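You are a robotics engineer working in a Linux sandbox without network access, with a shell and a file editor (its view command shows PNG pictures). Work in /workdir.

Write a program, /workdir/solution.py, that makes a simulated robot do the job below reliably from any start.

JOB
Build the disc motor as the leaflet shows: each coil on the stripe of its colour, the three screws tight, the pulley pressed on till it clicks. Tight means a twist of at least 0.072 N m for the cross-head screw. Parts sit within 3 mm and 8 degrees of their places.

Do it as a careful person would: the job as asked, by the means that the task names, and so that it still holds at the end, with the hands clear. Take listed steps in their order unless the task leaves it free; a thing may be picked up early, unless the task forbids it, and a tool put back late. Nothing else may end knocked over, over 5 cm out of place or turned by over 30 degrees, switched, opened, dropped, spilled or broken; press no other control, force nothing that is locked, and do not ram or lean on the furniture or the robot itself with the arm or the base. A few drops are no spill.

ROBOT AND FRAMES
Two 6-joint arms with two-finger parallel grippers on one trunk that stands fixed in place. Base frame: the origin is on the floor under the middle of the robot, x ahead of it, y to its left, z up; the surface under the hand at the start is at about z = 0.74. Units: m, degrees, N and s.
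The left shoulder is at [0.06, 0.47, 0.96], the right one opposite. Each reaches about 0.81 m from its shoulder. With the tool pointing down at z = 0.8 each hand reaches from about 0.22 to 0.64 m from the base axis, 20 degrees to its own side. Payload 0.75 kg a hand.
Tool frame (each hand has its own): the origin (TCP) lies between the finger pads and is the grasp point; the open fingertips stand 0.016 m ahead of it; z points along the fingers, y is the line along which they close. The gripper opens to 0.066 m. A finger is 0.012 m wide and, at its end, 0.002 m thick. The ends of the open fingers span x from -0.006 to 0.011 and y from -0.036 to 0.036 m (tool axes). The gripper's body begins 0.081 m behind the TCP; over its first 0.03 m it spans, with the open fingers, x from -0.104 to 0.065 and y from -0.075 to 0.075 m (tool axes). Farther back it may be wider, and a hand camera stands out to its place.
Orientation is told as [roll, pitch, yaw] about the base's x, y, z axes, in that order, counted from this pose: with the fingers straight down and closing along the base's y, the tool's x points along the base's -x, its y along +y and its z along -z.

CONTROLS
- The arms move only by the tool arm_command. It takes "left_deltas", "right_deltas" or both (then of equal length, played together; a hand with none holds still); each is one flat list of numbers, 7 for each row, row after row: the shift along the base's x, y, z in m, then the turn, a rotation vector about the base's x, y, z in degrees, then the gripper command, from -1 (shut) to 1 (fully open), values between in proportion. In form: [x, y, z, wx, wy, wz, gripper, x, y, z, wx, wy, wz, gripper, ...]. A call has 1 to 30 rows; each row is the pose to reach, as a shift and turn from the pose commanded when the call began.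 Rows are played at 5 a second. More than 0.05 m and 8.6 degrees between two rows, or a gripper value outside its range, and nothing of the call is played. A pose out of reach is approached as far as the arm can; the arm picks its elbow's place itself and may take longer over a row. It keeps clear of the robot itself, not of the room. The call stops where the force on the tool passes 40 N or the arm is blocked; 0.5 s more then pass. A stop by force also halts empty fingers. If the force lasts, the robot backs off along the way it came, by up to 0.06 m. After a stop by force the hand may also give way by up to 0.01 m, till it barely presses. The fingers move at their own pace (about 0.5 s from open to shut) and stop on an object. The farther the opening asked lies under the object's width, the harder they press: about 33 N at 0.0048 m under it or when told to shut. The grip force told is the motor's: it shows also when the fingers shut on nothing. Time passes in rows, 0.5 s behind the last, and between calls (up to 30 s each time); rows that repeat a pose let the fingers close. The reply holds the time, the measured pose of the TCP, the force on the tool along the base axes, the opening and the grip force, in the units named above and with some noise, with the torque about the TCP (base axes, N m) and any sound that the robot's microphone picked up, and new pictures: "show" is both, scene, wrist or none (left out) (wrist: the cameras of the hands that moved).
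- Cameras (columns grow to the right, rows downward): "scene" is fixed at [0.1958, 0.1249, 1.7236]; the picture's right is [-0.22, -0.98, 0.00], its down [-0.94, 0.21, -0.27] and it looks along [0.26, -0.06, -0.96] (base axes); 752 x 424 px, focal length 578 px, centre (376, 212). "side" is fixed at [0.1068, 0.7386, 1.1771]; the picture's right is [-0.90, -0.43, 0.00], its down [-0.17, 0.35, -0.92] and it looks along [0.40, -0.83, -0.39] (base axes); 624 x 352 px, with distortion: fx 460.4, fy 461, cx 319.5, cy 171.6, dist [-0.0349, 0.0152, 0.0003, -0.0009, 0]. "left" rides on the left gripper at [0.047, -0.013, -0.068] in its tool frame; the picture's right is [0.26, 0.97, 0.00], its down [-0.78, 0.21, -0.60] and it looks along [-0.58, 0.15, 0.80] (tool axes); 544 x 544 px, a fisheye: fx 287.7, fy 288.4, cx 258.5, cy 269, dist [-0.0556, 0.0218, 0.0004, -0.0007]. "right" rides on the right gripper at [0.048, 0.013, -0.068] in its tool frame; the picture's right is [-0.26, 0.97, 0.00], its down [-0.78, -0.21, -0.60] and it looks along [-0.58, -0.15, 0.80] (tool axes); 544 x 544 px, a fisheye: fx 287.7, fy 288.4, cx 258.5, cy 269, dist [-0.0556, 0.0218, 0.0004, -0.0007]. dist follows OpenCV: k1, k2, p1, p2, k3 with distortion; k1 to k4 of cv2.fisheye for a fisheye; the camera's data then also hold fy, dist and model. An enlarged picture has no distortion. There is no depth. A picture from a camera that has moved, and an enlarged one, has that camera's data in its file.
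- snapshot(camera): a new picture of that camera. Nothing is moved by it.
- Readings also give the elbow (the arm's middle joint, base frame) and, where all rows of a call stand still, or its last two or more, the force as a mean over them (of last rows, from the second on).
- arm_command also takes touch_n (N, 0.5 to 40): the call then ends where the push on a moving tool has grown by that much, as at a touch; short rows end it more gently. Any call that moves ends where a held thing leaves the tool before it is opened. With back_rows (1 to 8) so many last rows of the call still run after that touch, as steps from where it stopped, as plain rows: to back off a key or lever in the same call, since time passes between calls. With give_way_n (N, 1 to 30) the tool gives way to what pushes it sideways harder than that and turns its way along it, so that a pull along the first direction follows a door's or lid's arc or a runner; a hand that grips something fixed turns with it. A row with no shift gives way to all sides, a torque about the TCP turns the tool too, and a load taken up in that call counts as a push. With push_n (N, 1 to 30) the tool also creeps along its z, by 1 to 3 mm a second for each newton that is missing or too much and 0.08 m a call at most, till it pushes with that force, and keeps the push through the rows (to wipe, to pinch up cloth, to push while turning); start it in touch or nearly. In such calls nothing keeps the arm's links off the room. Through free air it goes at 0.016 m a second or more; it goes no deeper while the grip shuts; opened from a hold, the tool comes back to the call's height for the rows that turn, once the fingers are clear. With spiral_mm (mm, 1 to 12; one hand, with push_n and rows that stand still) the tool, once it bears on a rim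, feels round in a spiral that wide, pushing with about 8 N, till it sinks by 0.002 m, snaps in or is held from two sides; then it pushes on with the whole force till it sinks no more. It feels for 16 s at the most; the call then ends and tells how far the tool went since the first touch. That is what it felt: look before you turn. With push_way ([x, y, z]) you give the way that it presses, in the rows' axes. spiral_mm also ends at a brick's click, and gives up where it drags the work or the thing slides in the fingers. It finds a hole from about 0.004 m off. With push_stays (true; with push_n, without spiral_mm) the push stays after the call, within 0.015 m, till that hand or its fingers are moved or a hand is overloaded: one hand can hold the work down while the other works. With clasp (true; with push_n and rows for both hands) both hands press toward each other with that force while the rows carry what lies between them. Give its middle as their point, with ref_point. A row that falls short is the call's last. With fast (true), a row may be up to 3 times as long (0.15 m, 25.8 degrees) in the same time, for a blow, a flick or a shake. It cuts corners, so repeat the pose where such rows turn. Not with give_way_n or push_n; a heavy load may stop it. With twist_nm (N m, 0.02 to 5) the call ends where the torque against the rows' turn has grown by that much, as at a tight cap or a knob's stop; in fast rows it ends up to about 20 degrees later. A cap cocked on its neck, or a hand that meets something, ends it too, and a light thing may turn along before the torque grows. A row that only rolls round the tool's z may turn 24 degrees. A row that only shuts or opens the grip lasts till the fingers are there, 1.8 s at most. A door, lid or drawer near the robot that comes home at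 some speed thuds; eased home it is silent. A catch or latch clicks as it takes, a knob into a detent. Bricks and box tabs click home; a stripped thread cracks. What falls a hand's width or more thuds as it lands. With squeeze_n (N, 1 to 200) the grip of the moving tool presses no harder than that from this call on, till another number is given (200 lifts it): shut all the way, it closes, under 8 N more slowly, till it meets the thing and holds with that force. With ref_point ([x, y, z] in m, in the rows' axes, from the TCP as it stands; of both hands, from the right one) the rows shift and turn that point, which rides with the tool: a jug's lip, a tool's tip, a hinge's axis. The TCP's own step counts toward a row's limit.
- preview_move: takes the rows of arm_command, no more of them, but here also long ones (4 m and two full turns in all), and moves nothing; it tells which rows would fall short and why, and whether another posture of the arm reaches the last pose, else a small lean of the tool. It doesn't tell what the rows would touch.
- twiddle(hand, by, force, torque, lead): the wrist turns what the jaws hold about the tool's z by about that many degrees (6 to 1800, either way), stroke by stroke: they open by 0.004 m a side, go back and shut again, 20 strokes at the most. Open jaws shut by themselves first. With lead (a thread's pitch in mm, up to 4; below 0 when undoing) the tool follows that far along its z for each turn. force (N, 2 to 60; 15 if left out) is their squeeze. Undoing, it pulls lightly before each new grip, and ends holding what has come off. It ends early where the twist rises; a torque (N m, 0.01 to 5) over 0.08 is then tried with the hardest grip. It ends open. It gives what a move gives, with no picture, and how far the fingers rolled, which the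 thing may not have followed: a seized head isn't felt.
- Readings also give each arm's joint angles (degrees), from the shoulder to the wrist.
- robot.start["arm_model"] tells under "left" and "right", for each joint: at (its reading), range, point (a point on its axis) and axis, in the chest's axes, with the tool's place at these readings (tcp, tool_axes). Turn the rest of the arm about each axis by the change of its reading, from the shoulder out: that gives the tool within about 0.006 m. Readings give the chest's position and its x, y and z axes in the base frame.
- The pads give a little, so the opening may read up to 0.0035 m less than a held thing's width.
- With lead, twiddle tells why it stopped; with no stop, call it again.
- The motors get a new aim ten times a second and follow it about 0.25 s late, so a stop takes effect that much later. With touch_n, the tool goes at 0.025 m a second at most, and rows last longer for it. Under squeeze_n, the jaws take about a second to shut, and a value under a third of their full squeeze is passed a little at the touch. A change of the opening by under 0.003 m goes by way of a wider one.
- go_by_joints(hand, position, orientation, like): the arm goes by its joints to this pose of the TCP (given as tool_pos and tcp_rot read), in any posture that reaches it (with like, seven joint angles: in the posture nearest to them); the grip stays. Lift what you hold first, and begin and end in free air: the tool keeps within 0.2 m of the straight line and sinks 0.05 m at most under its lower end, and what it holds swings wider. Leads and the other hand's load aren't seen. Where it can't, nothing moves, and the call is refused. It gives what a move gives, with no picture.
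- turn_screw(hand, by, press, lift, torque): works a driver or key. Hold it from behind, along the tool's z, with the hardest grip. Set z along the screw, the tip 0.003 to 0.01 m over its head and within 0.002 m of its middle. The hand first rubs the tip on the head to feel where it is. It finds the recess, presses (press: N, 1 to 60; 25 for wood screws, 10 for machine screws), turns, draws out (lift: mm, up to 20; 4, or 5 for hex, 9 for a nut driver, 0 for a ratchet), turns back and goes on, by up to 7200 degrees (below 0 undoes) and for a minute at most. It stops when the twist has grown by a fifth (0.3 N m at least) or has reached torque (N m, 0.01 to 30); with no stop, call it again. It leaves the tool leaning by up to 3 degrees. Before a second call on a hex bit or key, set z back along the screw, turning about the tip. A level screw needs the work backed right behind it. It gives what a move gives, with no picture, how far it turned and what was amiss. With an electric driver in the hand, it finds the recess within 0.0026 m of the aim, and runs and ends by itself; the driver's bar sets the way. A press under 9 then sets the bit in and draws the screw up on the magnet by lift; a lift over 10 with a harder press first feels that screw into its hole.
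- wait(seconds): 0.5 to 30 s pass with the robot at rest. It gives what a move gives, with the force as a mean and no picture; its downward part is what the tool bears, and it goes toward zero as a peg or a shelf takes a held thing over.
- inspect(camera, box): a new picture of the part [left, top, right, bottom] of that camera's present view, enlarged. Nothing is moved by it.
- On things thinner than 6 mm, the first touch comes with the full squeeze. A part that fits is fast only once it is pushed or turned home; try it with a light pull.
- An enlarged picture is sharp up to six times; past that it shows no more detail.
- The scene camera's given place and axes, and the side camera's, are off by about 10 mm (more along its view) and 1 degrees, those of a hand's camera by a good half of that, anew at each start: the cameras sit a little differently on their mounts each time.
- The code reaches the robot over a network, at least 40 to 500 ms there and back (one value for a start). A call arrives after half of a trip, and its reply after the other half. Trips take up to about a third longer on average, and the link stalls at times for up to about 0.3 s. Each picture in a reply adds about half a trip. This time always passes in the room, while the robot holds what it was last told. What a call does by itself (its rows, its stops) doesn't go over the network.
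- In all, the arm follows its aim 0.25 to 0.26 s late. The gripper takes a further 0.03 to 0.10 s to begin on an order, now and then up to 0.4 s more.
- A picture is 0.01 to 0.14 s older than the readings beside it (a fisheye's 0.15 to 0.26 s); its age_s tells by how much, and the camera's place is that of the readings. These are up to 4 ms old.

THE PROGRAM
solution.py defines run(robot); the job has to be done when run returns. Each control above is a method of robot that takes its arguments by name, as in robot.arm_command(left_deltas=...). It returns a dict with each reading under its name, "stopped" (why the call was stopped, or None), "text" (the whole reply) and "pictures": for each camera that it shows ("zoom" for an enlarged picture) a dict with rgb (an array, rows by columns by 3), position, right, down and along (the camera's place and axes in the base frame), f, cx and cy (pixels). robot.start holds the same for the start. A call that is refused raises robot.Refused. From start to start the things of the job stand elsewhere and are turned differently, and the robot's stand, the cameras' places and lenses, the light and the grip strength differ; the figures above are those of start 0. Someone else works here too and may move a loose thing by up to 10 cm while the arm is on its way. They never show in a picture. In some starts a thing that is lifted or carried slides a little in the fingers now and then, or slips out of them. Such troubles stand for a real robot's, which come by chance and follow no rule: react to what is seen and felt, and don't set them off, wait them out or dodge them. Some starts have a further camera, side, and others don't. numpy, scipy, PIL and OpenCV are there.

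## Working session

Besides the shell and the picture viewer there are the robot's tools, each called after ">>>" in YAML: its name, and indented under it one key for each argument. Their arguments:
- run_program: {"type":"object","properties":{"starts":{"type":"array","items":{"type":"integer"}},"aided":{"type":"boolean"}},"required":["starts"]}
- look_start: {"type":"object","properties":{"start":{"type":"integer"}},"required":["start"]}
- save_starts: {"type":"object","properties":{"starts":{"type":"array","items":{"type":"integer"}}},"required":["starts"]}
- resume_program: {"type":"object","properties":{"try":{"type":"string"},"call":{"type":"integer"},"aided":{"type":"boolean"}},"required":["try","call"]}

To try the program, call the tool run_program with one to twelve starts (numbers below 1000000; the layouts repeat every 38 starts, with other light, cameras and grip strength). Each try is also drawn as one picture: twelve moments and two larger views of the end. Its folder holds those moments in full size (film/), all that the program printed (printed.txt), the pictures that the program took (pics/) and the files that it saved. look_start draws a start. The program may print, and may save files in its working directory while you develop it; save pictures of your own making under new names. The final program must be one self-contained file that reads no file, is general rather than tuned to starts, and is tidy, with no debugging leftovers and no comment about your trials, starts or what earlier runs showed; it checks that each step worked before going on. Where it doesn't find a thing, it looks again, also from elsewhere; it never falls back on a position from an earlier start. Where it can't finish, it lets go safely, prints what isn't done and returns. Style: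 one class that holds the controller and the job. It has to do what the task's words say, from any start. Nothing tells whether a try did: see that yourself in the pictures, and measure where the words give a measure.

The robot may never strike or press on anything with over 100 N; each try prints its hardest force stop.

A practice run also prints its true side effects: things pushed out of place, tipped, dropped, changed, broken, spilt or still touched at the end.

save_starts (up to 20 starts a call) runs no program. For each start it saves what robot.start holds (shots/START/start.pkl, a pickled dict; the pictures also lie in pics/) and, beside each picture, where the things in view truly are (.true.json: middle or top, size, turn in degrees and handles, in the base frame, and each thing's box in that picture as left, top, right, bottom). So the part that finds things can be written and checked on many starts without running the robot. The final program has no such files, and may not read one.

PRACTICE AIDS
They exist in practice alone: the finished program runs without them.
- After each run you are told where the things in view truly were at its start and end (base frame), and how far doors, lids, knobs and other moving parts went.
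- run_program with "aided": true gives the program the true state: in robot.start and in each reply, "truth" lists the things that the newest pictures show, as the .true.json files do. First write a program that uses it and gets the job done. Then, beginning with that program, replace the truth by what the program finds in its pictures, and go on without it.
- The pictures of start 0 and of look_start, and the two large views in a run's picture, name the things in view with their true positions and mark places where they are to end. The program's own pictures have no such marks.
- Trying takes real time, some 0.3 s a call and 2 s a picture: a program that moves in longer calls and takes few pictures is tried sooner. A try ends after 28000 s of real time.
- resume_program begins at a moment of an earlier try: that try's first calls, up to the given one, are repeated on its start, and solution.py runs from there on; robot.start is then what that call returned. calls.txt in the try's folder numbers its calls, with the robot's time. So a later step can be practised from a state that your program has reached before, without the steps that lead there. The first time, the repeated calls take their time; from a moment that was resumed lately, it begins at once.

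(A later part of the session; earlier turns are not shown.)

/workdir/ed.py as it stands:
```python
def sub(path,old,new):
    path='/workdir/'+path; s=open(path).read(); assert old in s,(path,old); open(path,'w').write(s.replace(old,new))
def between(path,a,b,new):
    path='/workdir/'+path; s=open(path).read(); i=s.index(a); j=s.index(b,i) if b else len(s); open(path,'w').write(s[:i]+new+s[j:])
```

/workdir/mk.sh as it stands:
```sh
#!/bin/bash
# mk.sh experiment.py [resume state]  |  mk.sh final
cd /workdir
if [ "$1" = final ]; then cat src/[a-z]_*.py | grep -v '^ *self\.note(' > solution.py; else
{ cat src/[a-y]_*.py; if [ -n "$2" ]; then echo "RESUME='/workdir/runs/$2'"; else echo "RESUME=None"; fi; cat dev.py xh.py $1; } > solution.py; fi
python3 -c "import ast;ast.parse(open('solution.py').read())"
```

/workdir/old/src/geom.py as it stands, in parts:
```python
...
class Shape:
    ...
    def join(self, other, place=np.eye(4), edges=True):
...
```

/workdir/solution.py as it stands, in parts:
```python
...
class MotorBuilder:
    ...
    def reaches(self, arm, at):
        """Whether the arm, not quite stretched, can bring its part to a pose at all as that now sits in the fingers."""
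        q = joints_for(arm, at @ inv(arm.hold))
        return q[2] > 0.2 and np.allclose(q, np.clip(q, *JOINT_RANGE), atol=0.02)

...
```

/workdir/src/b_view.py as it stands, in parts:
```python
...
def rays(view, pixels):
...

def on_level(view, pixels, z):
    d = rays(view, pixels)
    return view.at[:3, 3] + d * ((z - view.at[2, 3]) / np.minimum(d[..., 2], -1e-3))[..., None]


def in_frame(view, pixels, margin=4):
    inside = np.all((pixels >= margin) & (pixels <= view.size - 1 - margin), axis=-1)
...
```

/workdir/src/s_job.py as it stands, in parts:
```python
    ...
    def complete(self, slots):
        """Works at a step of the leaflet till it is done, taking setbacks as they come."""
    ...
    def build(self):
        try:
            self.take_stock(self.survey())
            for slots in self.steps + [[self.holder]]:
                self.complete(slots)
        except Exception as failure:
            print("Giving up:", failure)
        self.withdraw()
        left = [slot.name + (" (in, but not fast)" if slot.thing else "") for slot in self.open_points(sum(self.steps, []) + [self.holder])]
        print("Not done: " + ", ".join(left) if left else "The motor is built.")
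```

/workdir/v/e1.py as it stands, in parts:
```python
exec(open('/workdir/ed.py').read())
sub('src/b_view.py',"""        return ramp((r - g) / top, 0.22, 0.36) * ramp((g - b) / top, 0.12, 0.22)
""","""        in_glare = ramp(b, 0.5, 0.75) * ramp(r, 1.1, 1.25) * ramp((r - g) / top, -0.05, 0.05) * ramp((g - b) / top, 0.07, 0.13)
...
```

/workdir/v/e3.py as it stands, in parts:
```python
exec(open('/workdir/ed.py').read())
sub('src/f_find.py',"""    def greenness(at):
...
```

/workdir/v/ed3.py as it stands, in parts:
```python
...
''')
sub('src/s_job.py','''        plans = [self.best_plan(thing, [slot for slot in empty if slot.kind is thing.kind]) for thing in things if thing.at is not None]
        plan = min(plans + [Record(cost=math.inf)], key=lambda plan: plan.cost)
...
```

```bash
cd /workdir; cat src/r_finish.py
```

```text
    # ------------------------------------------------------------------------------------------------ fastening

    def fan(self, slot):
        """The best arm and range of tool poses for turning a screw by its head. An upright tool only rolls, and opens so
        little that a finger stays over the plate; one that has to lean swings round the screw's axis, with the low corner
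        of its fingertips at the head. The camera must see past the rotor's shaft where the strokes begin."""
        top, obstacles, fans = apply(self.base, slot.seat[:3, 3] + UP * 5.9), self.obstacles([slot.thing]), []
        others = self.fitted_faces(self.base, slot.thing)
        for arm, tilt in product(self.arms, (0, 4, 14, 20, 26, 32, 38)):
            way, ways, rolls = heading(top - arm.shoulder), np.arange(-150, 151, 10), tilt <= 4
            lowest = np.array([0 if rolls else 8.5, 0, TIP[2]])
            point = lowest + tool_axes(0, tilt).T @ (X * np.interp(tilt, (4, 14, 20), (0, 2.5, 1.3)) + UP * 1.5)

            def tool(turned, at, way=way, tilt=tilt, point=point, rolls=rolls):
                rot = tool_axes(way, tilt, -turned) if rolls else tool_axes(way + turned, tilt)
                return pose(rot, at + UP * (1.5 if tilt else 1.8) - rot @ point)

            def cost(turned):
                low = tool(turned, top + UP * 2)
                q = joints_for(arm, low)
                usable = freedom(q) > 2 and strain(q) < 9 and clearance(self.base, obstacles, low, 20)[1] > 4
                return strain(np.r_[q[:5], 0]) + rolls * (max(0, 34 - math.degrees(q[2])) / 4) ** 2 if usable else math.inf
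            costs = np.array([cost(turned) for turned in ways])
            starts = [j for j in np.flatnonzero(costs < math.inf)
                      if unhidden(others, apply(tool(ways[j], top), true_camera(arm)[:3, 3]), top + ring(18, 0)).all()]
            fans += [Record(arm=arm, rolls=rolls, tool=tool, point=point, start=ways[j], sweep=int(ways[j] - ways[i]),
                            gap=15 if rolls else 19, cost=300 / (ways[j] - ways[i] - 20) + costs[i:j + 1].max() + tilt / 30
                            + (tilt / 34) ** 4 + 2 * (not rolls))
                     for j in starts for i in range(j - 3)]
        best = min(fans + [Record(cost=math.inf)], key=lambda fan: fan.cost)
        if best.cost == math.inf:
            raise RuntimeError("%s is out of reach" % slot.name)
        self.note('fan', best.arm.hand, round(angle(best.tool(0, top)[:3, 2], -UP)), best.start, best.sweep, best.cost, np.degrees(joints_for(best.arm, best.tool(best.start, top))).round())
        return best

    def straddle(self, fan, goal):
        """Brings the open fingers to both sides of a screw's head; from above, only once they are well over it."""
        arm, target = fan.arm, apply(goal, fan.point)
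        off = offset(tool_of(arm), goal) * (1, 1, 1, 150, 150, 150)
        if off[2] > 6:
            self.glide(arm, shifted(goal, UP * 7))
            self.settle(arm, fan.point, target, 1.0, (4, 10), 3)
        elif np.linalg.norm(off) > 7:
            self.glide(arm, goal)
        self.settle(arm, fan.point, target, 1.2, (-1.0, 1.3), 4)
        self.note(' at head', apply(tool_of(arm), fan.point) - target)

    def stroke(self, fan, at, start, end, opening, **options):
        """Turns the hand about a screw's axis, from one of the fan's angles to another."""
        arm = fan.arm
        path = [joints_for(arm, fan.tool(turned, at)) for turned in np.linspace(start, end, 2 + int(abs(end - start) / 23.4))]
        if fan.rolls:
            path = [np.r_[joints(arm, arm.read)[:5], q[5]] for q in path[1:]]
        else:
            path = self.eased(arm, [joints_for(arm, fan.tool(turned, at)) for turned in np.linspace(start, end, 25)], 38)
        return self.play(arm, path, opening, free=False, **options)

    def run_down(self, slot):
        """Turns a screw with the fingers, stroke by stroke, till its cross stays put while they slip on it. Fingers that
        slip walk off the head, so near the thread's end the strokes are short and the head is taken in the pads' middle."""
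        fan = self.fan(slot)
        arm, thing = fan.arm, slot.thing
        self.take_turn(arm)
        self.travel(arm, fan.tool(fan.start, apply(self.base, slot.seat[:3, 3] + UP * 24)), fan.gap)
        base, height, cross, sweep, held, stays, misses = self.sight_work(arm), 7.0, 0.0, 0, False, 0, 0
        for _ in range(25 + THREAD // fan.sweep):
            seen, found = self.sight_screw(arm, slot, base, height + 1)
            if found.score < 0.35 or misses > 5:
                break
            base, height = self.follow(base, seen), misfit(SCREW, found.at, seen @ slot.seat)[0]
            thing.at = shifted(self.base @ slot.seat, UP * max(height, 0))
            advance, cross = sweep and sweep - 30 + wrap(cross - found.cross - sweep + 30, 90), found.cross
            slot.run += advance - sweep
            stays = stays + (held and (height < 1.4 or slot.run > THREAD - 80)) if abs(advance) < 12 else 0
            self.note('screw', _, height, cross, advance, slot.run, stays)
            if stays == 2:
                slot.cross = cross
                break
            sweep = np.clip(max(THREAD - 50 - slot.run, (height - 1.6) * 430), 40, fan.sweep)
            at = apply(seen @ slot.seat, UP * (5.7 + max(height - 2, 0))) + polar(0.6 * math.sqrt(misses), 137.5 * misses)
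            self.straddle(fan, fan.tool(fan.start, at) @ pose(None, -X * fan.rolls * (2.5 if sweep < 60 else 0.7)))
            reply = self.stroke(fan, at, fan.start, fan.start - sweep, 0, squeeze_n=200)
            held, slot.run = 6.5 < arm.gap < 11 and not reply["stopped"], slot.run + sweep
            self.note(' stroke', int(sweep), arm.gap, reply[arm.hand + '_finger_force'], apply(inv(tool_of(arm)), at + UP * 1.5) - fan.point, apply(tool_of(arm), fan.point) - at - UP * 1.5)
            if not held:
                misses += 1
                self.glide(arm, shifted(tool_of(arm), UP * 10), opening=fan.gap)
            self.stroke(fan, at + UP * (0.7 if held else 10), fan.start - sweep, fan.start, fan.gap)
        self.glide(arm, shifted(tool_of(arm), UP * 25), 18)
        if found.missing and not sweep:
            slot.thing, slot.run, thing.fitted = None, 0.0, False
            self.lose(thing, thing.at)
        if slot.cross is None:
            raise RuntimeError("%s isn't seen to be down" % slot.name)

    def bite(self, arm, hold, slot):
        """The best pose for the screwdriver, held so, in a screw's cross: one from which the arm can turn it on."""
        seats = [spun(slot.cross + way, apply(self.base, slot.seat[:3, 3] + UP * (7 - DRIVER.foot))) for way in range(0, 360, 90)]
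        bites = [Record(slot=slot, seat=seat, tool=seat @ inv(hold),
                        cost=max(self.effort(arm, shifted(seat, UP * up) @ spun(turned) @ inv(hold))
                                 for up, turned in ((18, 0), (0, -20), (0, -40)))) for seat in seats]
        return min(bites, key=lambda bite: bite.cost)

    def bitings(self, slots):
        """Gives what it costs an arm to tighten these screws with the screwdriver, held so that the camera sees its tip."""
        def endings(arm, hold):
            bites = sorted((self.bite(arm, hold, slot) for slot in slots), key=lambda bite: bite.cost)
            if hold[0, 2] > -0.3 or bites[0].cost == math.inf:
                return []
            return [Record(tool=bites[0].tool, cost=np.mean([min(bite.cost, bites[0].cost + 25) for bite in bites]))]
        return endings

    def twist(self, arm, seat, by):
        """Leans on the screwdriver in a cross and turns it. It wedges there, so it is turned back a little on its way out."""
        def path(*stages):
            return [joints_for(arm, shifted(seat, UP * up) @ spun(-turned) @ inv(arm.hold)) for up, turned in stages]
        self.play(arm, path(*((-4, turned) for turned in np.linspace(0, by, 2 + int(by / 4)))), free=False)
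        self.note(' twist', by, np.array(self.reply[arm.hand + '_wrist_force']), np.array(self.reply[arm.hand + '_wrist_torque']), apply(tool_of(arm) @ arm.hold, UP * DRIVER.foot) - apply(seat, UP * DRIVER.foot))
        by = -heading((inv(seat) @ tool_of(arm) @ arm.hold)[:3, 0])
        self.play(arm, path((-2, by - 4), (0, by - 8), (2, by - 8), (3, by - 3), (5, by - 11), (8, by - 7), (13, by - 7)), free=False)

    def sight_cross(self, arm, slot, base, aside):
        """Looks at a screw past the screwdriver's tip, and takes that further aside while the cross doesn't show clearly."""
        for again in range(3):
            if again:
                self.glide(arm, shifted(tool_of(arm), aside / 2 + UP * 3))
            self.sight_hold(arm)
            seen, found = self.sight_screw(arm, slot, base, 0)
            if found.score > 0.35 and found.clarity > 0.08 - 0.03 * again:
                return seen, found
        raise RuntimeError("%s can't be made out" % slot.name)

    def drive(self, arm, bite):
        """Turns a screw that is down on with the screwdriver. Each degree adds about 0.01 N m, so it is tight, with a good
        margin, once its cross is seen to have gone round by 15."""
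        aside = 7 * unit((bite.seat[:3, 3] - apply(bite.tool, true_camera(arm)[:3, 3])) * (1, 1, 0))
        self.travel(arm, shifted(bite.tool, UP * 18 + aside))
        slot, base, spin = bite.slot, self.sight_work(arm), heading(bite.seat[:3, 0])
        for attempt in range(6):
            seen, found = self.sight_cross(arm, slot, base, aside)
            base = self.follow(base, seen)
            slot.turned += wrap(slot.cross - found.cross - 20, 90) + 20 if slot.bitten else 0
            slot.cross, slot.fast = found.cross, slot.turned > 15
            self.note(' cross', found.cross, slot.turned, self.truths())
            seat = spun(spin + wrap(slot.cross - spin + 15, 90) - 15, apply(found.at, UP * 6.5) - UP * DRIVER.foot)
            if slot.fast or attempt == 5 or not self.reaches(arm, seat):
                return
            self.enter(arm, shifted(seat, polar(0.6 * math.sqrt(max(attempt - 1, 0)), 137.5 * attempt)), 5.3)
            slot.bitten = True
            self.twist(arm, seat, 37 - max(slot.turned, 0))
            self.glide(arm, spun(spin, seat[:3, 3] + UP * 18 + aside) @ inv(arm.hold), 25)

    def tighten(self, slots):
        """Fetches the screwdriver, tightens those of these screws that it reaches well as it is held, and puts it back."""
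        thing = self.driver
        if thing.at is None:
            return self.search(thing)
        plan = self.plan(thing, self.bitings(slots), 80)
        if plan.cost == math.inf:
            self.lose(thing, thing.at)
            raise RuntimeError("no grip is found for the screwdriver")
        self.note('PLAN driver', plan.arm.hand, plan.cost, plan.grip.width, np.degrees(joints_for(plan.arm, plan.take.tool)).round(), angle(plan.hold[:3, 2], -UP))
        self.holder.thing = None
        if self.take(plan):
            self.sight_hold(plan.arm)
            costs = [self.bite(plan.arm, plan.arm.hold, slot).cost for slot in slots]
            for slot in slots:
                bite = self.bite(plan.arm, plan.arm.hold, slot)
                self.note('BITE', slot.name, bite.cost, np.degrees(joints_for(plan.arm, shifted(bite.tool, UP * 18))).round())
                if bite.cost < min(costs) + 15:
                    self.drive(plan.arm, bite)
            self.put_aside(plan.arm)

    def stow(self, arm):
        """Puts the screwdriver back into its holder, turned as it was; tells whether it went in."""
        seat = lined_up(DRIVER, self.base @ self.holder.seat, self.driver.at)
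        if not self.reaches(arm, seat) or self.insert(arm, Record(slot=self.holder, seat=seat)) is None:
            return False
        self.driver.at, self.holder.thing = seat, self.driver
        self.release(arm)
        return True

    def press(self, slot):
        """Presses the pulley home with the fingertips, harder and harder till it clicks."""
        thing, gap = slot.thing, 20
        obstacles, options = self.obstacles([thing]), []
        for arm, tilt, spin in product(self.arms, range(0, 45, 5), (0, 30, -30, 90, -90)):
            rot = tool_axes(heading(thing.at[:3, 3] - arm.shoulder), tilt, spin * (tilt == 0))
            point = TIP + X * 5.5 * (tilt > 0)
            tool = pose(rot, apply(thing.at, UP * PULLEY.top) - rot @ point)
            options.append(Record(arm=arm, tool=tool, point=point, cost=self.effort(arm, tool)))
        best = cheapest(options, lambda option: self.crowding(option.tool, gap, obstacles), 20)
        if best.cost == math.inf:
            raise RuntimeError("the pulley is out of reach")
        arm = best.arm
        self.take_turn(arm)
        self.travel(arm, best.tool @ pose(None, -UP * 30), 40)
        base, found = self.sight_slot(arm, slot, self.sight_work(arm), slot.entry)
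        top = apply(found.at, UP * PULLEY.top)
        tool = pose(best.tool[:3, :3], top - best.tool[:3, :3] @ best.point)
        self.glide(arm, shifted(tool, UP * 4), opening=gap)
        self.settle(arm, best.point, top, 1.0, (1, 6), 3)
        start, clicked = arm.aim, False
        for depth in range(10, 50, 6):
            reply = self.send(arm, [shifted(start, -UP * (depth - k)) for k in (3, 0)], [gap] * 2)
            clicked = any(sound in reply["text"] for sound in ("click", "snap"))
            self.note(' press', depth, apply(tool_of(arm), best.point) - top, np.array(reply[arm.hand + '_wrist_force']), clicked)
            if clicked or reply["stopped"] or span(apply(tool_of(arm), best.point), top) > 10:
                break
        self.step(arm, np.zeros(3), free=False)
        self.glide(arm, tool @ pose(None, -UP * 30), 18)
        self.grip(arm, 40)
        base, found = self.sight_slot(arm, slot, base, slot.entry)
        thing.at = self.base @ inv(base) @ found.at
        slot.fast = misfit(PULLEY, found.at, base @ slot.seat)[0] < (2.5 if clicked else 0.5)
```

```bash
cd /workdir; cat src/q_put.py; sed -n 1,24p src/a_geom.py; sed -n 1,75p src/m_motion.py
```

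```text
    # ------------------------------------------------------------------------------------------------ putting

    def frame(self):
        """What the hand takes its bearings from: the base, with the plate once that is on."""
        plate = [placed(PLATE.shape, spun(0, UP * 60)) for thing in self.things if thing.fitted and thing.kind is PLATE]
        return joined(base_shape(self.stripes), *plate)

    def fitted_faces(self, base, without=None):
        """The faces of the other parts that are in, when the base is seen at this pose."""
        faces = [apply(t.at, t.kind.shape.faces) for t in self.things if t.fitted and t is not without and t.kind is not PLATE]
        return apply(base @ inv(self.base), np.concatenate([np.zeros((0, 3, 3))] + faces))

    def covered(self, view, base=None):
        """The view with the part in the hand, and those that are in a base at this pose, among what hides the frame in it."""
        held = [apply(view.tool @ view.arm.hold, view.arm.held.kind.shape.faces)] if view.arm.held else []
        return view_with(view, screens=np.concatenate([view.screens] + held + ([] if base is None else [self.fitted_faces(base)])))

    def sight_work(self, arm, *close):
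        """Where the base is, as this hand sees it from where it stands. It is looked for further and further from where it
        was, and followed if the board has clearly slid."""
        view, best = self.look(arm), Record(score=0.0)
        whole, level = joined(self.frame(), fixtures_shape(), surface(self.fitted_faces(np.eye(4)))), firmness((6, 6, 1.5), (0.4, 0.4, 4))
        for enough, guesses, firm, searches in ((0.58, [self.base], firmness(3, 0.7), (5, 2.5)),
                                                (0.48, [self.base], firmness(8, 2), (14, 8, 4, 2.5)),
                                                (0.33, around(self.base, 8, 3), level, (7, 5, 4, 3, 2.5)),
                                                (0.33, around(self.base, 10, 10), level, (8, 7, 6, 5, 4, 3, 2.5))):
            rough = best_fit(whole, guesses, [self.covered(view)], firm, searches, 900)
            found = fit(self.frame(), rough.at, [self.covered(v, rough.at) for v in (view, *close)], firmness(1, 0.3), (2, 1.1), 700)
            self.note(' work', rough.score, found.score, found.count, offset(found.at, self.base) * DEG)
            found.score = (found.score + rough.score) / 2
            best = found if found.score > best.score and found.count > 60 else best
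            if best.score > enough:
                slid = offset(best.at, self.base)
                if best.score > 0.45 and (np.linalg.norm(slid[:2]) > 4 or abs(slid[5]) > 0.03):
                    self.follow(self.base, best.at)
                return best.at
        raise RuntimeError("the motor's base can't be made out")

    def follow(self, before, after):
        """Takes note that the board has slid by as much as the base was seen to move; gives the base's pose moved so."""
        shift, turned = (after - before)[:3, 3] * (1, 1, 0), heading(after[:3, 0]) - heading(before[:3, 0])
        base = spun(heading(self.base[:3, 0]) + turned, self.base[:3, 3] + shift)
        move = base @ inv(self.base)
        for thing in self.things:
            if thing.at is not None and off_board(self.base, thing.at[:3, 3]) < 0:
                thing.at = move @ thing.at
        self.furniture, self.fixed = (np.where(off_board(self.base, points)[..., None] < 0, apply(move, points), points)
                                      for points in (self.furniture, self.fixed))
        self.base = base
        return pose(turn(UP, turned) @ before[:3, :3], before[:3, 3] + shift)

    def reaches(self, arm, at):
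        """Whether the arm, not quite stretched, can bring its part to a pose at all as that now sits in the fingers."""
        q = joints_for(arm, at @ inv(arm.hold))
        return q[2] > 0.2 and np.allclose(q, np.clip(q, *JOINT_RANGE), atol=0.02)

    def enter(self, arm, seat, entry):
        """One try at getting the held part into the mouth of its seat, which lies entry higher; tells how deep it got, and
        how far from the middle the arm brought it down."""
        kind = arm.held.kind
        point, mouth = apply(arm.hold, UP * kind.foot), apply(seat, UP * (kind.foot + entry))
        goal = shifted(seat, UP * (entry + 4)) @ inv(arm.hold)
        off, misses = offset(goal, tool_of(arm)), []
        if np.linalg.norm(off[:3]) > 6 or np.linalg.norm(off[3:]) * kind.radius > 0.6:
            self.glide(arm, goal)
        self.settle(arm, point, mouth - UP * 0.5, 0.55, (2, 7))
        self.note(' over', apply(tool_of(arm), point) - mouth, offset(tool_of(arm), goal)[3:] * 57.3)
        for aim in (4, 6.5):
            misses.append(self.dip(arm, point, mouth - UP * aim) - UP * aim)
            self.note('   dip', misses[-1], np.array(self.reply[arm.hand + '_wrist_force']))
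            if -misses[-1][2] > min(2.5, entry / 2):
                break
        return -misses[-1][2], misses[0] * (1, 1, 0)

    def lower(self, arm, seat, until):
        """Takes the held part down along its seat's axis till it is so high over it, or goes no further."""
        point, foot = apply(arm.hold, UP * arm.held.kind.foot), apply(seat, UP * arm.held.kind.foot)
        height, stalls = apply(tool_of(arm), point)[2] - foot[2], 0
        while height > until and stalls < 2:
            target = foot + UP * max(until - 2 - 2 * stalls, height - 6)
            goal = shifted(seat, target - foot) @ inv(arm.hold)
            if np.linalg.norm(offset(goal, tool_of(arm))[3:]) * arm.held.kind.radius > 1.5:
                self.glide(arm, goal, free=False)
            else:
                self.step(arm, np.linalg.solve(self.rates(arm, point), target - apply(tool_of(arm), point)), free=False)
            before, height = height, apply(tool_of(arm), point)[2] - foot[2]
            stalls += before - height < 1
            self.note('   low', apply(tool_of(arm), point) - foot, np.array(self.reply[arm.hand + '_wrist_force']))

    def release(self, arm):
        """Eases off, lets go of the part, and draws the hand back."""
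        thing, gap = arm.held, arm.gap
        self.step(arm, np.zeros(3), free=False)
        arm.held = None
        self.grip(arm, gap + 3.5, gap + 7)
        back = self.backed(arm, tool_of(arm), 35)
        self.glide(arm, back, 18)
        self.grip(arm, self.widest(arm, back, self.obstacles([thing]), gap + 7))

    def sight_mouth(self, view, slot, base, wide):
        """Where the base is, going by what stands round a slot's mouth in a close view, and how well that was seen."""
        step, steps, searches = (6, 3, (4, 3, 2, 1.2, 0.7)) if wide else (2, 1, (1.5, 1, 0.7))
        seat, firm = base @ slot.seat, firmness((0.75 * step, 0.75 * step, 0.4), 0.3)
        found = best_fit(slot.mouth, around(seat, step, steps), [self.covered(view, base)], firm, searches, 400,
                         lambda one: one.score * min(1, one.count / 100))
        self.note(' lug', found.score, found.count, (found.at - seat)[:3, 3])
        return shifted(base, (found.at - seat)[:3, 3]) if found.score > 0.3 else base, found.score

    def insert(self, arm, end):
        """Brings the held part into its slot, measuring anew for each try; gives the base's pose if it went in. An arm that
        came down wide is aimed against that. Later tries spiral out, at a narrow mouth mostly along the camera's sight."""
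        slot, kind, lead = end.slot, arm.held.kind, np.zeros(3)
        self.travel(arm, shifted(end.seat, UP * (slot.entry + slot.hover)) @ inv(arm.hold))
        for peck in range(14):
            close, _ = self.sight_hold(arm)
            base = self.base if slot is self.holder else self.sight_work(arm, close)
            spiral = polar(0.45 * math.sqrt(max(peck - 1, 0)), 137.5 * peck)
            if slot.mouth:
                base, _ = self.sight_mouth(close, slot, base, slot is self.holder)
                sight = unit((end.seat - close.at)[:3, 3] * (1, 1, 0))
                spiral += 1.3 * (spiral @ sight) * sight
            seat = lined_up(kind, base @ slot.seat, tool_of(arm) @ arm.hold)
            if not self.reaches(arm, shifted(seat, UP * slot.entry)):
                break
            depth, miss = self.enter(arm, shifted(seat, lead + spiral), slot.entry)
            if slot.entry <= 5 and (np.linalg.norm(lead + miss) < 1.5 and (depth > 0.3 * slot.entry or peck > 2) or peck > 6):
                return base
            lead = np.clip((lead - miss * (np.linalg.norm(miss) > 1.2)) / 2, -3, 3)
            if depth > (1.5 if kind is SCREW else 2.5):
                self.lower(arm, seat, slot.until)
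                self.sight_hold(arm, np.r_[apply(base, self.frame().faces), self.fitted_faces(base)])
                foot = pose(None, UP * kind.foot)
                height, aside, turned = misfit(kind, tool_of(arm) @ arm.hold @ foot, seat @ foot)
                self.note(' in', height, aside, turned)
                if height < slot.entry - (4 if slot.mouth else 2.5) and aside < 3.3 and turned < 12:
                    return base
            self.glide(arm, shifted(tool_of(arm), UP * max(3, slot.entry + 7 - misfit(kind, tool_of(arm) @ arm.hold, seat)[0])))
            if depth < -8:
                break
        return None

    def sight_screw(self, arm, slot, base, height):
        """Looks closely at a screw that is up to some height over its slot; gives the base's pose and the head's fit."""
        view = self.look(arm, apply(base @ slot.seat, UP * 8), 24)
        screw = apply(shifted(base @ slot.seat, UP * height / 2), SCREW.shape.faces)[:0 if slot.thing else None]
        for wide in (False, True):
            seen, mouth = self.sight_mouth(view_with(view, screens=np.r_[view.screens, screw]), slot, base, wide)
            guesses = [shifted(seen @ slot.seat, UP * h) for h in np.arange(0, max(height, 0) + 1, 1.5)]
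            found = best_fit(head_shape(), guesses, [self.covered(view)], firmness((0.3, 0.3, 1), 1), (1.5, 1, 0.6), 300)
            self.note(' head', found.score, found.count, np.array(misfit(SCREW, found.at, seen @ slot.seat)), offset(seen, self.base)[:3])
            if found.score > 0.4:
                break
        found.cross, found.clarity = cross_angle(self.covered(view), found.at)
        found.missing = mouth > 0.45 and found.count > 100 and found.score < 0.25
        self.note(' xs', found.cross, found.clarity, old_cross(view, found.at), 90 - angle(view.at[:3, 3] - found.at[:3, 3], UP))
        return seen, found

    def sight_slot(self, arm, slot, base, height):
        """Looks closely at a part that is up to some height over its slot; gives the base's pose and the part's fit. It is
        taken to be askew only where that explains the picture clearly better."""
        kind, seat = slot.kind, base @ slot.seat
        if kind is SCREW:
            return self.sight_screw(arm, slot, base, height)
        view = self.look(arm, seat[:3, 3] + UP * min(kind.top, 8), kind.radius + 16)
        covered = self.covered(view, base)
        covered.screens = np.r_[covered.screens, apply(seat, kind.shape.faces)[:0 if kind is PLATE else None]]
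        base = fit(self.frame(), base, [covered], firmness(1.5, 0.2), (2.5, 1.4, 0.8), 500).at
        seat = base @ slot.seat
        frame = base_shape() if kind is PLATE else self.frame()
        view.screens = np.r_[view.screens, apply(base, frame.faces), self.fitted_faces(base, slot.thing)]
        guesses = [shifted(seat, UP * h) @ spun(spin) for h in np.arange(0, height + 1, 1.5)
                   for spin in ((0, 15, 30) if kind is ROTOR else (0,))]
        square, askew = (best_fit(kind.shape, guesses, [view], firm, (2.5, 1.5, 0.9), 300)
                         for firm in (firmness((0.4, 0.4, 1.5), (0.3, 0.3, 5)), firmness((1, 1, 1.5), (3, 3, 5))))
        if max(square.score, askew.score) < 0.42:
            guesses = [at for guess in guesses[::2] for at in around(guess, 3, 2)]
            askew = best_fit(kind.shape, guesses + [askew.at], [view], firmness(2, 3), (2.5, 1.5, 0.9), 300)
        self.note(' slot', square.score, square.count, np.array(misfit(kind, square.at, seat)), askew.score, np.array(misfit(kind, askew.at, seat)), offset(base, self.base)[:3])
        return base, askew if askew.score > square.score + 0.1 else square

    def check(self, arm, thing, slot, base, sure=0.3):
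        """Sees whether a part that was let go in its slot sits right, and takes note of where it is."""
        base, found = self.sight_slot(arm, slot, base, slot.entry + 1)
        height, aside, turned = misfit(thing.kind, found.at, base @ slot.seat)
        thing.at = self.base @ inv(base) @ found.at
        if found.score < sure:
            self.lose(thing, thing.at)
        elif height < {SCREW.name: 7.5, PULLEY.name: 13}.get(thing.kind.name, 1.8) and aside < 2.2 and turned < 6:
            slot.thing, thing.fitted = thing, True

    def set_down(self, arm, end):
        thing = arm.held
        self.travel(arm, shifted(end.tool, UP * 14))
        self.glide(arm, shifted(end.tool, -UP * 2.5), 7, free=False)
        if tool_of(arm)[2, 3] > end.tool[2, 3] + 1.5:
            self.dip(arm, np.zeros(3), end.tool[:3, 3] - UP * 2)
        thing.at, thing.relays, thing.views = settled(self.base, thing.kind, end.seat), thing.relays + 1, []
        self.release(arm)

    def put_aside(self, arm):
        """Puts the screwdriver into its holder; sets anything else down on a free spot, or else back where it came from."""
        thing = arm.held
        if thing is self.driver and self.stow(arm):
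            return
        slot = next(slot for slot in sum(self.steps, [self.holder]) if slot.kind is thing.kind)
        end = self.ending(self.stagings(thing, slot, arm)(arm, arm.hold), arm.gap, self.obstacles([thing]))
        self.set_down(arm, end if end.cost < math.inf else Record(seat=thing.at, tool=shifted(thing.at, UP) @ inv(arm.hold)))

    def deliver(self, plan):
        """Takes the part that has been picked up to the best of the plan's endings for the way in which it is held."""
        arm, thing = plan.arm, plan.thing
        if not self.sight_hold(arm)[1]:
            raise RuntimeError("the %s can't be made out in the fingers" % thing.kind.name)
        end = self.ending(plan.endings(arm, arm.hold), arm.gap, self.obstacles([thing]))
        if end.cost == math.inf:
            end = plan.end
            if np.linalg.norm(offset(arm.hold, plan.hold) * (1, 1, 1, 40, 40, 40)) > 5:
                raise RuntimeError("the %s sits badly in the fingers" % thing.kind.name)
        if end.slot is None:
            return self.set_down(arm, end)
        if thing is self.driver:
            thing.at = end.seat
            return self.put_aside(arm)
        base = self.insert(arm, end)
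        if base is None:
            raise RuntimeError("%s won't go in" % end.slot.name)
        thing.at, thing.views = self.base @ inv(base) @ tool_of(arm) @ arm.hold, []
        self.release(arm)
        self.check(arm, thing, end.slot, base)

"""Builds the disc motor of the leaflet with two soft-jointed arms and the cameras on their hands.

Lengths are in mm, angles in degrees (those of joints in radians); poses are 4 x 4 matrices.
"""
import math
from itertools import product
from types import SimpleNamespace as Record

import cv2
import numpy as np
from scipy.optimize import least_squares, linear_sum_assignment
from scipy.spatial import ConvexHull, cKDTree
from scipy.spatial.transform import Rotation

# ---------------------------------------------------------------------------------------------------- geometry

X, Y, UP = np.eye(3)


def unit(v):
    v = np.asarray(v, float)
    return v / np.maximum(np.linalg.norm(v, axis=-1, keepdims=True), 1e-12)


# ---------------------------------------------------------------------------------------------------- the robot


class MotorBuilder:
    """Moves the two arms, keeps track of the kit and does the job."""

    def __init__(self, robot):
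        self.robot = robot
        self.arms = [make_arm(hand, robot.start) for hand in ("right", "left")]
        self.base = None
        self.stripes = (ANY,) * 6
        self.steps = leaflet_steps((RED, YELLOW, BLUE) * 2)
        self.things = [Record(kind=kind, at=None, last=None, views=[], relays=0, rethinks=0, fitted=False) for kind in KIT]
        self.holder = make_slot("the screwdriver in its holder", DRIVER, DRIVER.homes[0], 43, 12, mouth=holder_shape())
        self.driver = self.holder.thing = next(thing for thing in self.things if thing.kind is DRIVER)
        self.furniture, self.fixed = np.zeros((0, 3, 3)), np.zeros((0, 3))
        self.misses, self.searches, self.leeway = [], 0, 0.0

    # ------------------------------------------------------------------------------------------------ moving

    def call(self, name, **arguments):
        reply = getattr(self.robot, name)(**arguments)
        for arm in self.arms if "right_tool_pos" in reply else ():
            arm.read, arm.gap = read_pose(reply, arm.hand), reply[arm.hand + "_finger_gap"] * 1000
            arm.angles = reply[arm.hand + "_joint angles"]
        return reply

    def send(self, arm, aims, openings, **options):
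        """Plays rows to these commanded poses, in as many calls as that takes, and minds what the hand holds."""
        rows, last = [], arm.aim
        for aim, opening in zip(aims, openings):
            d = offset(aim, last)
            rolls = np.linalg.norm(d[:3]) < 1e-3 and np.linalg.norm(np.cross(d[3:], last[:3, 2])) < 1e-5
            n = int(max(np.linalg.norm(d[:3]) / 47, np.degrees(np.linalg.norm(d[3:])) / (23.6 if rolls else 8.3))) + 1
            rows += [(nudge(last, d * k / n), opening) for k in range(1, n + 1)]
            last = aim
        while True:
            deltas = []
            while rows and len(deltas) < 30 and np.linalg.norm(offset(rows[0][0], arm.aim)[3:]) < 2.7:
                last, opening = rows.pop(0)
                d = offset(last, arm.aim)
                deltas.append([*d[:3] / 1000, *np.degrees(d[3:]), np.clip(2 * opening / OPEN - 1, -1, 1)])
            reply = self.call("arm_command", **{arm.hand + "_deltas": np.ravel(deltas).tolist()}, **options)
            arm.aim, arm.opening = last, opening
            astray = reply["stopped"] or "out of reach" in reply["text"]
            if astray:
                arm.aim = arm.read
                self.take_over(arm)
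            if arm.held and arm.gap < 2.5:
                thing, arm.held = arm.held, None
                self.lose(thing, tool_of(arm) @ arm.hold)
                raise RuntimeError("the %s slipped out of the fingers" % thing.kind.name)
            if astray or not rows:
                return reply

    def take_over(self, arm):
        """Gives the arm a commanded pose that is known, which it isn't at the start, after a stop or after a long way."""
        aim = aim_for(arm, joints(arm, arm.read))
        try:
            self.call("go_by_joints", hand=arm.hand, position=(aim[:3, 3] / 1000).tolist(), like=list(arm.angles),
                      orientation=Rotation.from_matrix(aim[:3, :3] @ FINGERS_DOWN).as_euler("xyz", degrees=True).tolist())
        except self.robot.Refused:
            return
        arm.aim = aim

    def play(self, arm, path, opening=None, free=True, urge=1.0, **options):
        """Goes through these joint readings, each joint aimed ahead by its friction, and then lets the joints rest so
        that they don't creep on. A new opening is taken first. In free air it learns the sag, from joints that go far or
        should stay."""
        start = anchor = joints(arm, arm.read)
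        opening = arm.opening if opening is None else opening
        path, way, aims = np.clip(path, *JOINT_RANGE), np.zeros(6), [arm.aim] if opening != arm.opening else []
        for q in path:
            moves = abs(q - anchor) > 2e-4
            way, anchor = np.where(moves, np.sign(q - anchor), way), np.where(moves, q, anchor)
```

```bash
cd /workdir; cat > v/e4.py <<'E'
exec(open('/workdir/ed.py').read())
sub('src/r_finish.py',"""            if slot.fast or attempt == 5 or not self.reaches(arm, seat):
                return
""","""            if slot.fast or attempt == 5 or not self.reaches(arm, seat):
                print("The screwdriver turned %s on by %.0f degrees; its cross stands at %.0f." % (slot.name, slot.turned, slot.cross))
                return
""")
sub('src/s_job.py',"""                self.complete(slots)
""","""                self.complete(slots)
                print("Done:", ", ".join(slot.name for slot in slots))
""")
E
python3 v/e4.py; ./mk.sh final; cp -r src old/src_run039; wc solution.py; python3 -m pyflakes solution.py 2>&1 | head; grep -n "note\|DEG\|self.reply\|truth\|old_cross\|open(\|pickle\|/workdir" solution.py
python3 - <<'E'
import ast,re,builtins,collections
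s=open('/workdir/solution.py').read(); t=ast.parse(s)
names=[n.name for n in ast.walk(t) if isinstance(n,(ast.FunctionDef,ast.ClassDef))]+[x.id for n in t.body if isinstance(n,ast.Assign) for x in ast.walk(n) if isinstance(x,ast.Name) and isinstance(x.ctx,ast.Store)]
print('unused',[n for n in set(names) if len(re.findall(r'\b%s\b'%n,s))<2])
import symtable
g={}; exec(compile(s,'s','exec'),g)
def walk(tb):
    for sym in tb.get_symbols():
        if sym.is_global() and sym.is_referenced() and sym.get_name() not in g and not hasattr(builtins,sym.get_name()): print('undefined',tb.get_name(),sym.get_name())
        if tb.get_type()=='function' and sym.is_local() and not sym.is_referenced() and sym.get_name() not in('_','self','.0') and not any(sym.get_name() in c.get_identifiers() for c in tb.get_children()): print('unused local',tb.get_name(),sym.get_name())
    for c in tb.get_children(): walk(c)
walk(symtable.symtable(s,'s','exec'))
print(max(map(len,s.split('\n'))))
E
df -h /workdir | tail -1; du -sh runs; ls STOP 2>&1
```

```text
  2205  15525 120820 solution.py
python3.13: No module named pyflakes
513:            s.weight @ offset((np.eye(4) if s.q is None else true_tool(arm, s.q, errors)) @ camera @ s.seen, s.truth)
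526:def sighting(view, found, truth, slack, q=None):
529:    return Record(q=q, seen=view.lens @ inv(view.at) @ found.at, truth=truth, weight=np.linalg.cholesky(np.linalg.inv(spread)).T)
1377:        """Takes note of something that stays where it is."""
1747:        """Takes note that the board has slid by as much as the base was seen to move; gives the base's pose moved so."""
1881:        """Sees whether a part that was let go in its slot sits right, and takes note of where it is."""
unused ['on_level', '__init__']
undefined top height
undefined top way
undefined top width
undefined top cost
undefined top paint
undefined top name
undefined top x
unused local around at
unused local around step
unused local lathe n
unused local lathe at
unused local fit shape
unused local fit count
unused local fit search
unused local best_fit firm
unused local misses camera
unused local genexpr side
unused local genexpr radius
unused local driver_shape squarish
unused local prism half
unused local end_grips height
unused local end_grips width
unused local end_grips depths
unused local lambda view
unused local read_stripes views
unused local read_stripes base
unused local read_stripes points
unused local spots views
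unused local spots measure
unused local best_views merit
unused local find_parts home
unused local find_parts point
unused local eased arm
unused local line goal
unused local obstacles without
unused local lifted inward
unused local backed tool
unused local backed by
unused local rounds side
unused local known_faces without
unused local free_spots seat
unused local free_spots seated
unused local next_plan slots
unused local next_plan thing
unused local sight_hold pivot
unused local fitted_faces without
unused local fan others
unused local fan cost
unused local stroke at
unused local bite slot
unused local press start
unused local press depth
144
/dev/vda        252G  6.4G   75G   8% /
4.7G	runs
ls: cannot access 'STOP': No such file or directory
```

```bash
cd /workdir; python3 - <<'E'
exec(open('/workdir/ed.py').read())
t='''def on_level(view, pixels, z):
    d = rays(view, pixels)
    return view.at[:3, 3] + d * ((z - view.at[2, 3]) / np.minimum(d[..., 2], -1e-3))[..., None]


'''
sub('src/b_view.py',t,''); open('lib.py','a').write(t)
E
./mk.sh final; rm -rf old/src_run039; cp -r src old/src_run039; tail -8 solution.py; python3 -c "import solution"
```

```text
            print("Giving up:", failure)
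        self.withdraw()
        left = [slot.name + (" (in, but not fast)" if slot.thing else "") for slot in self.open_points(sum(self.steps, []) + [self.holder])]
        print("Not done: " + ", ".join(left) if left else "The motor is built.")


def run(robot):
    MotorBuilder(robot).build()
```

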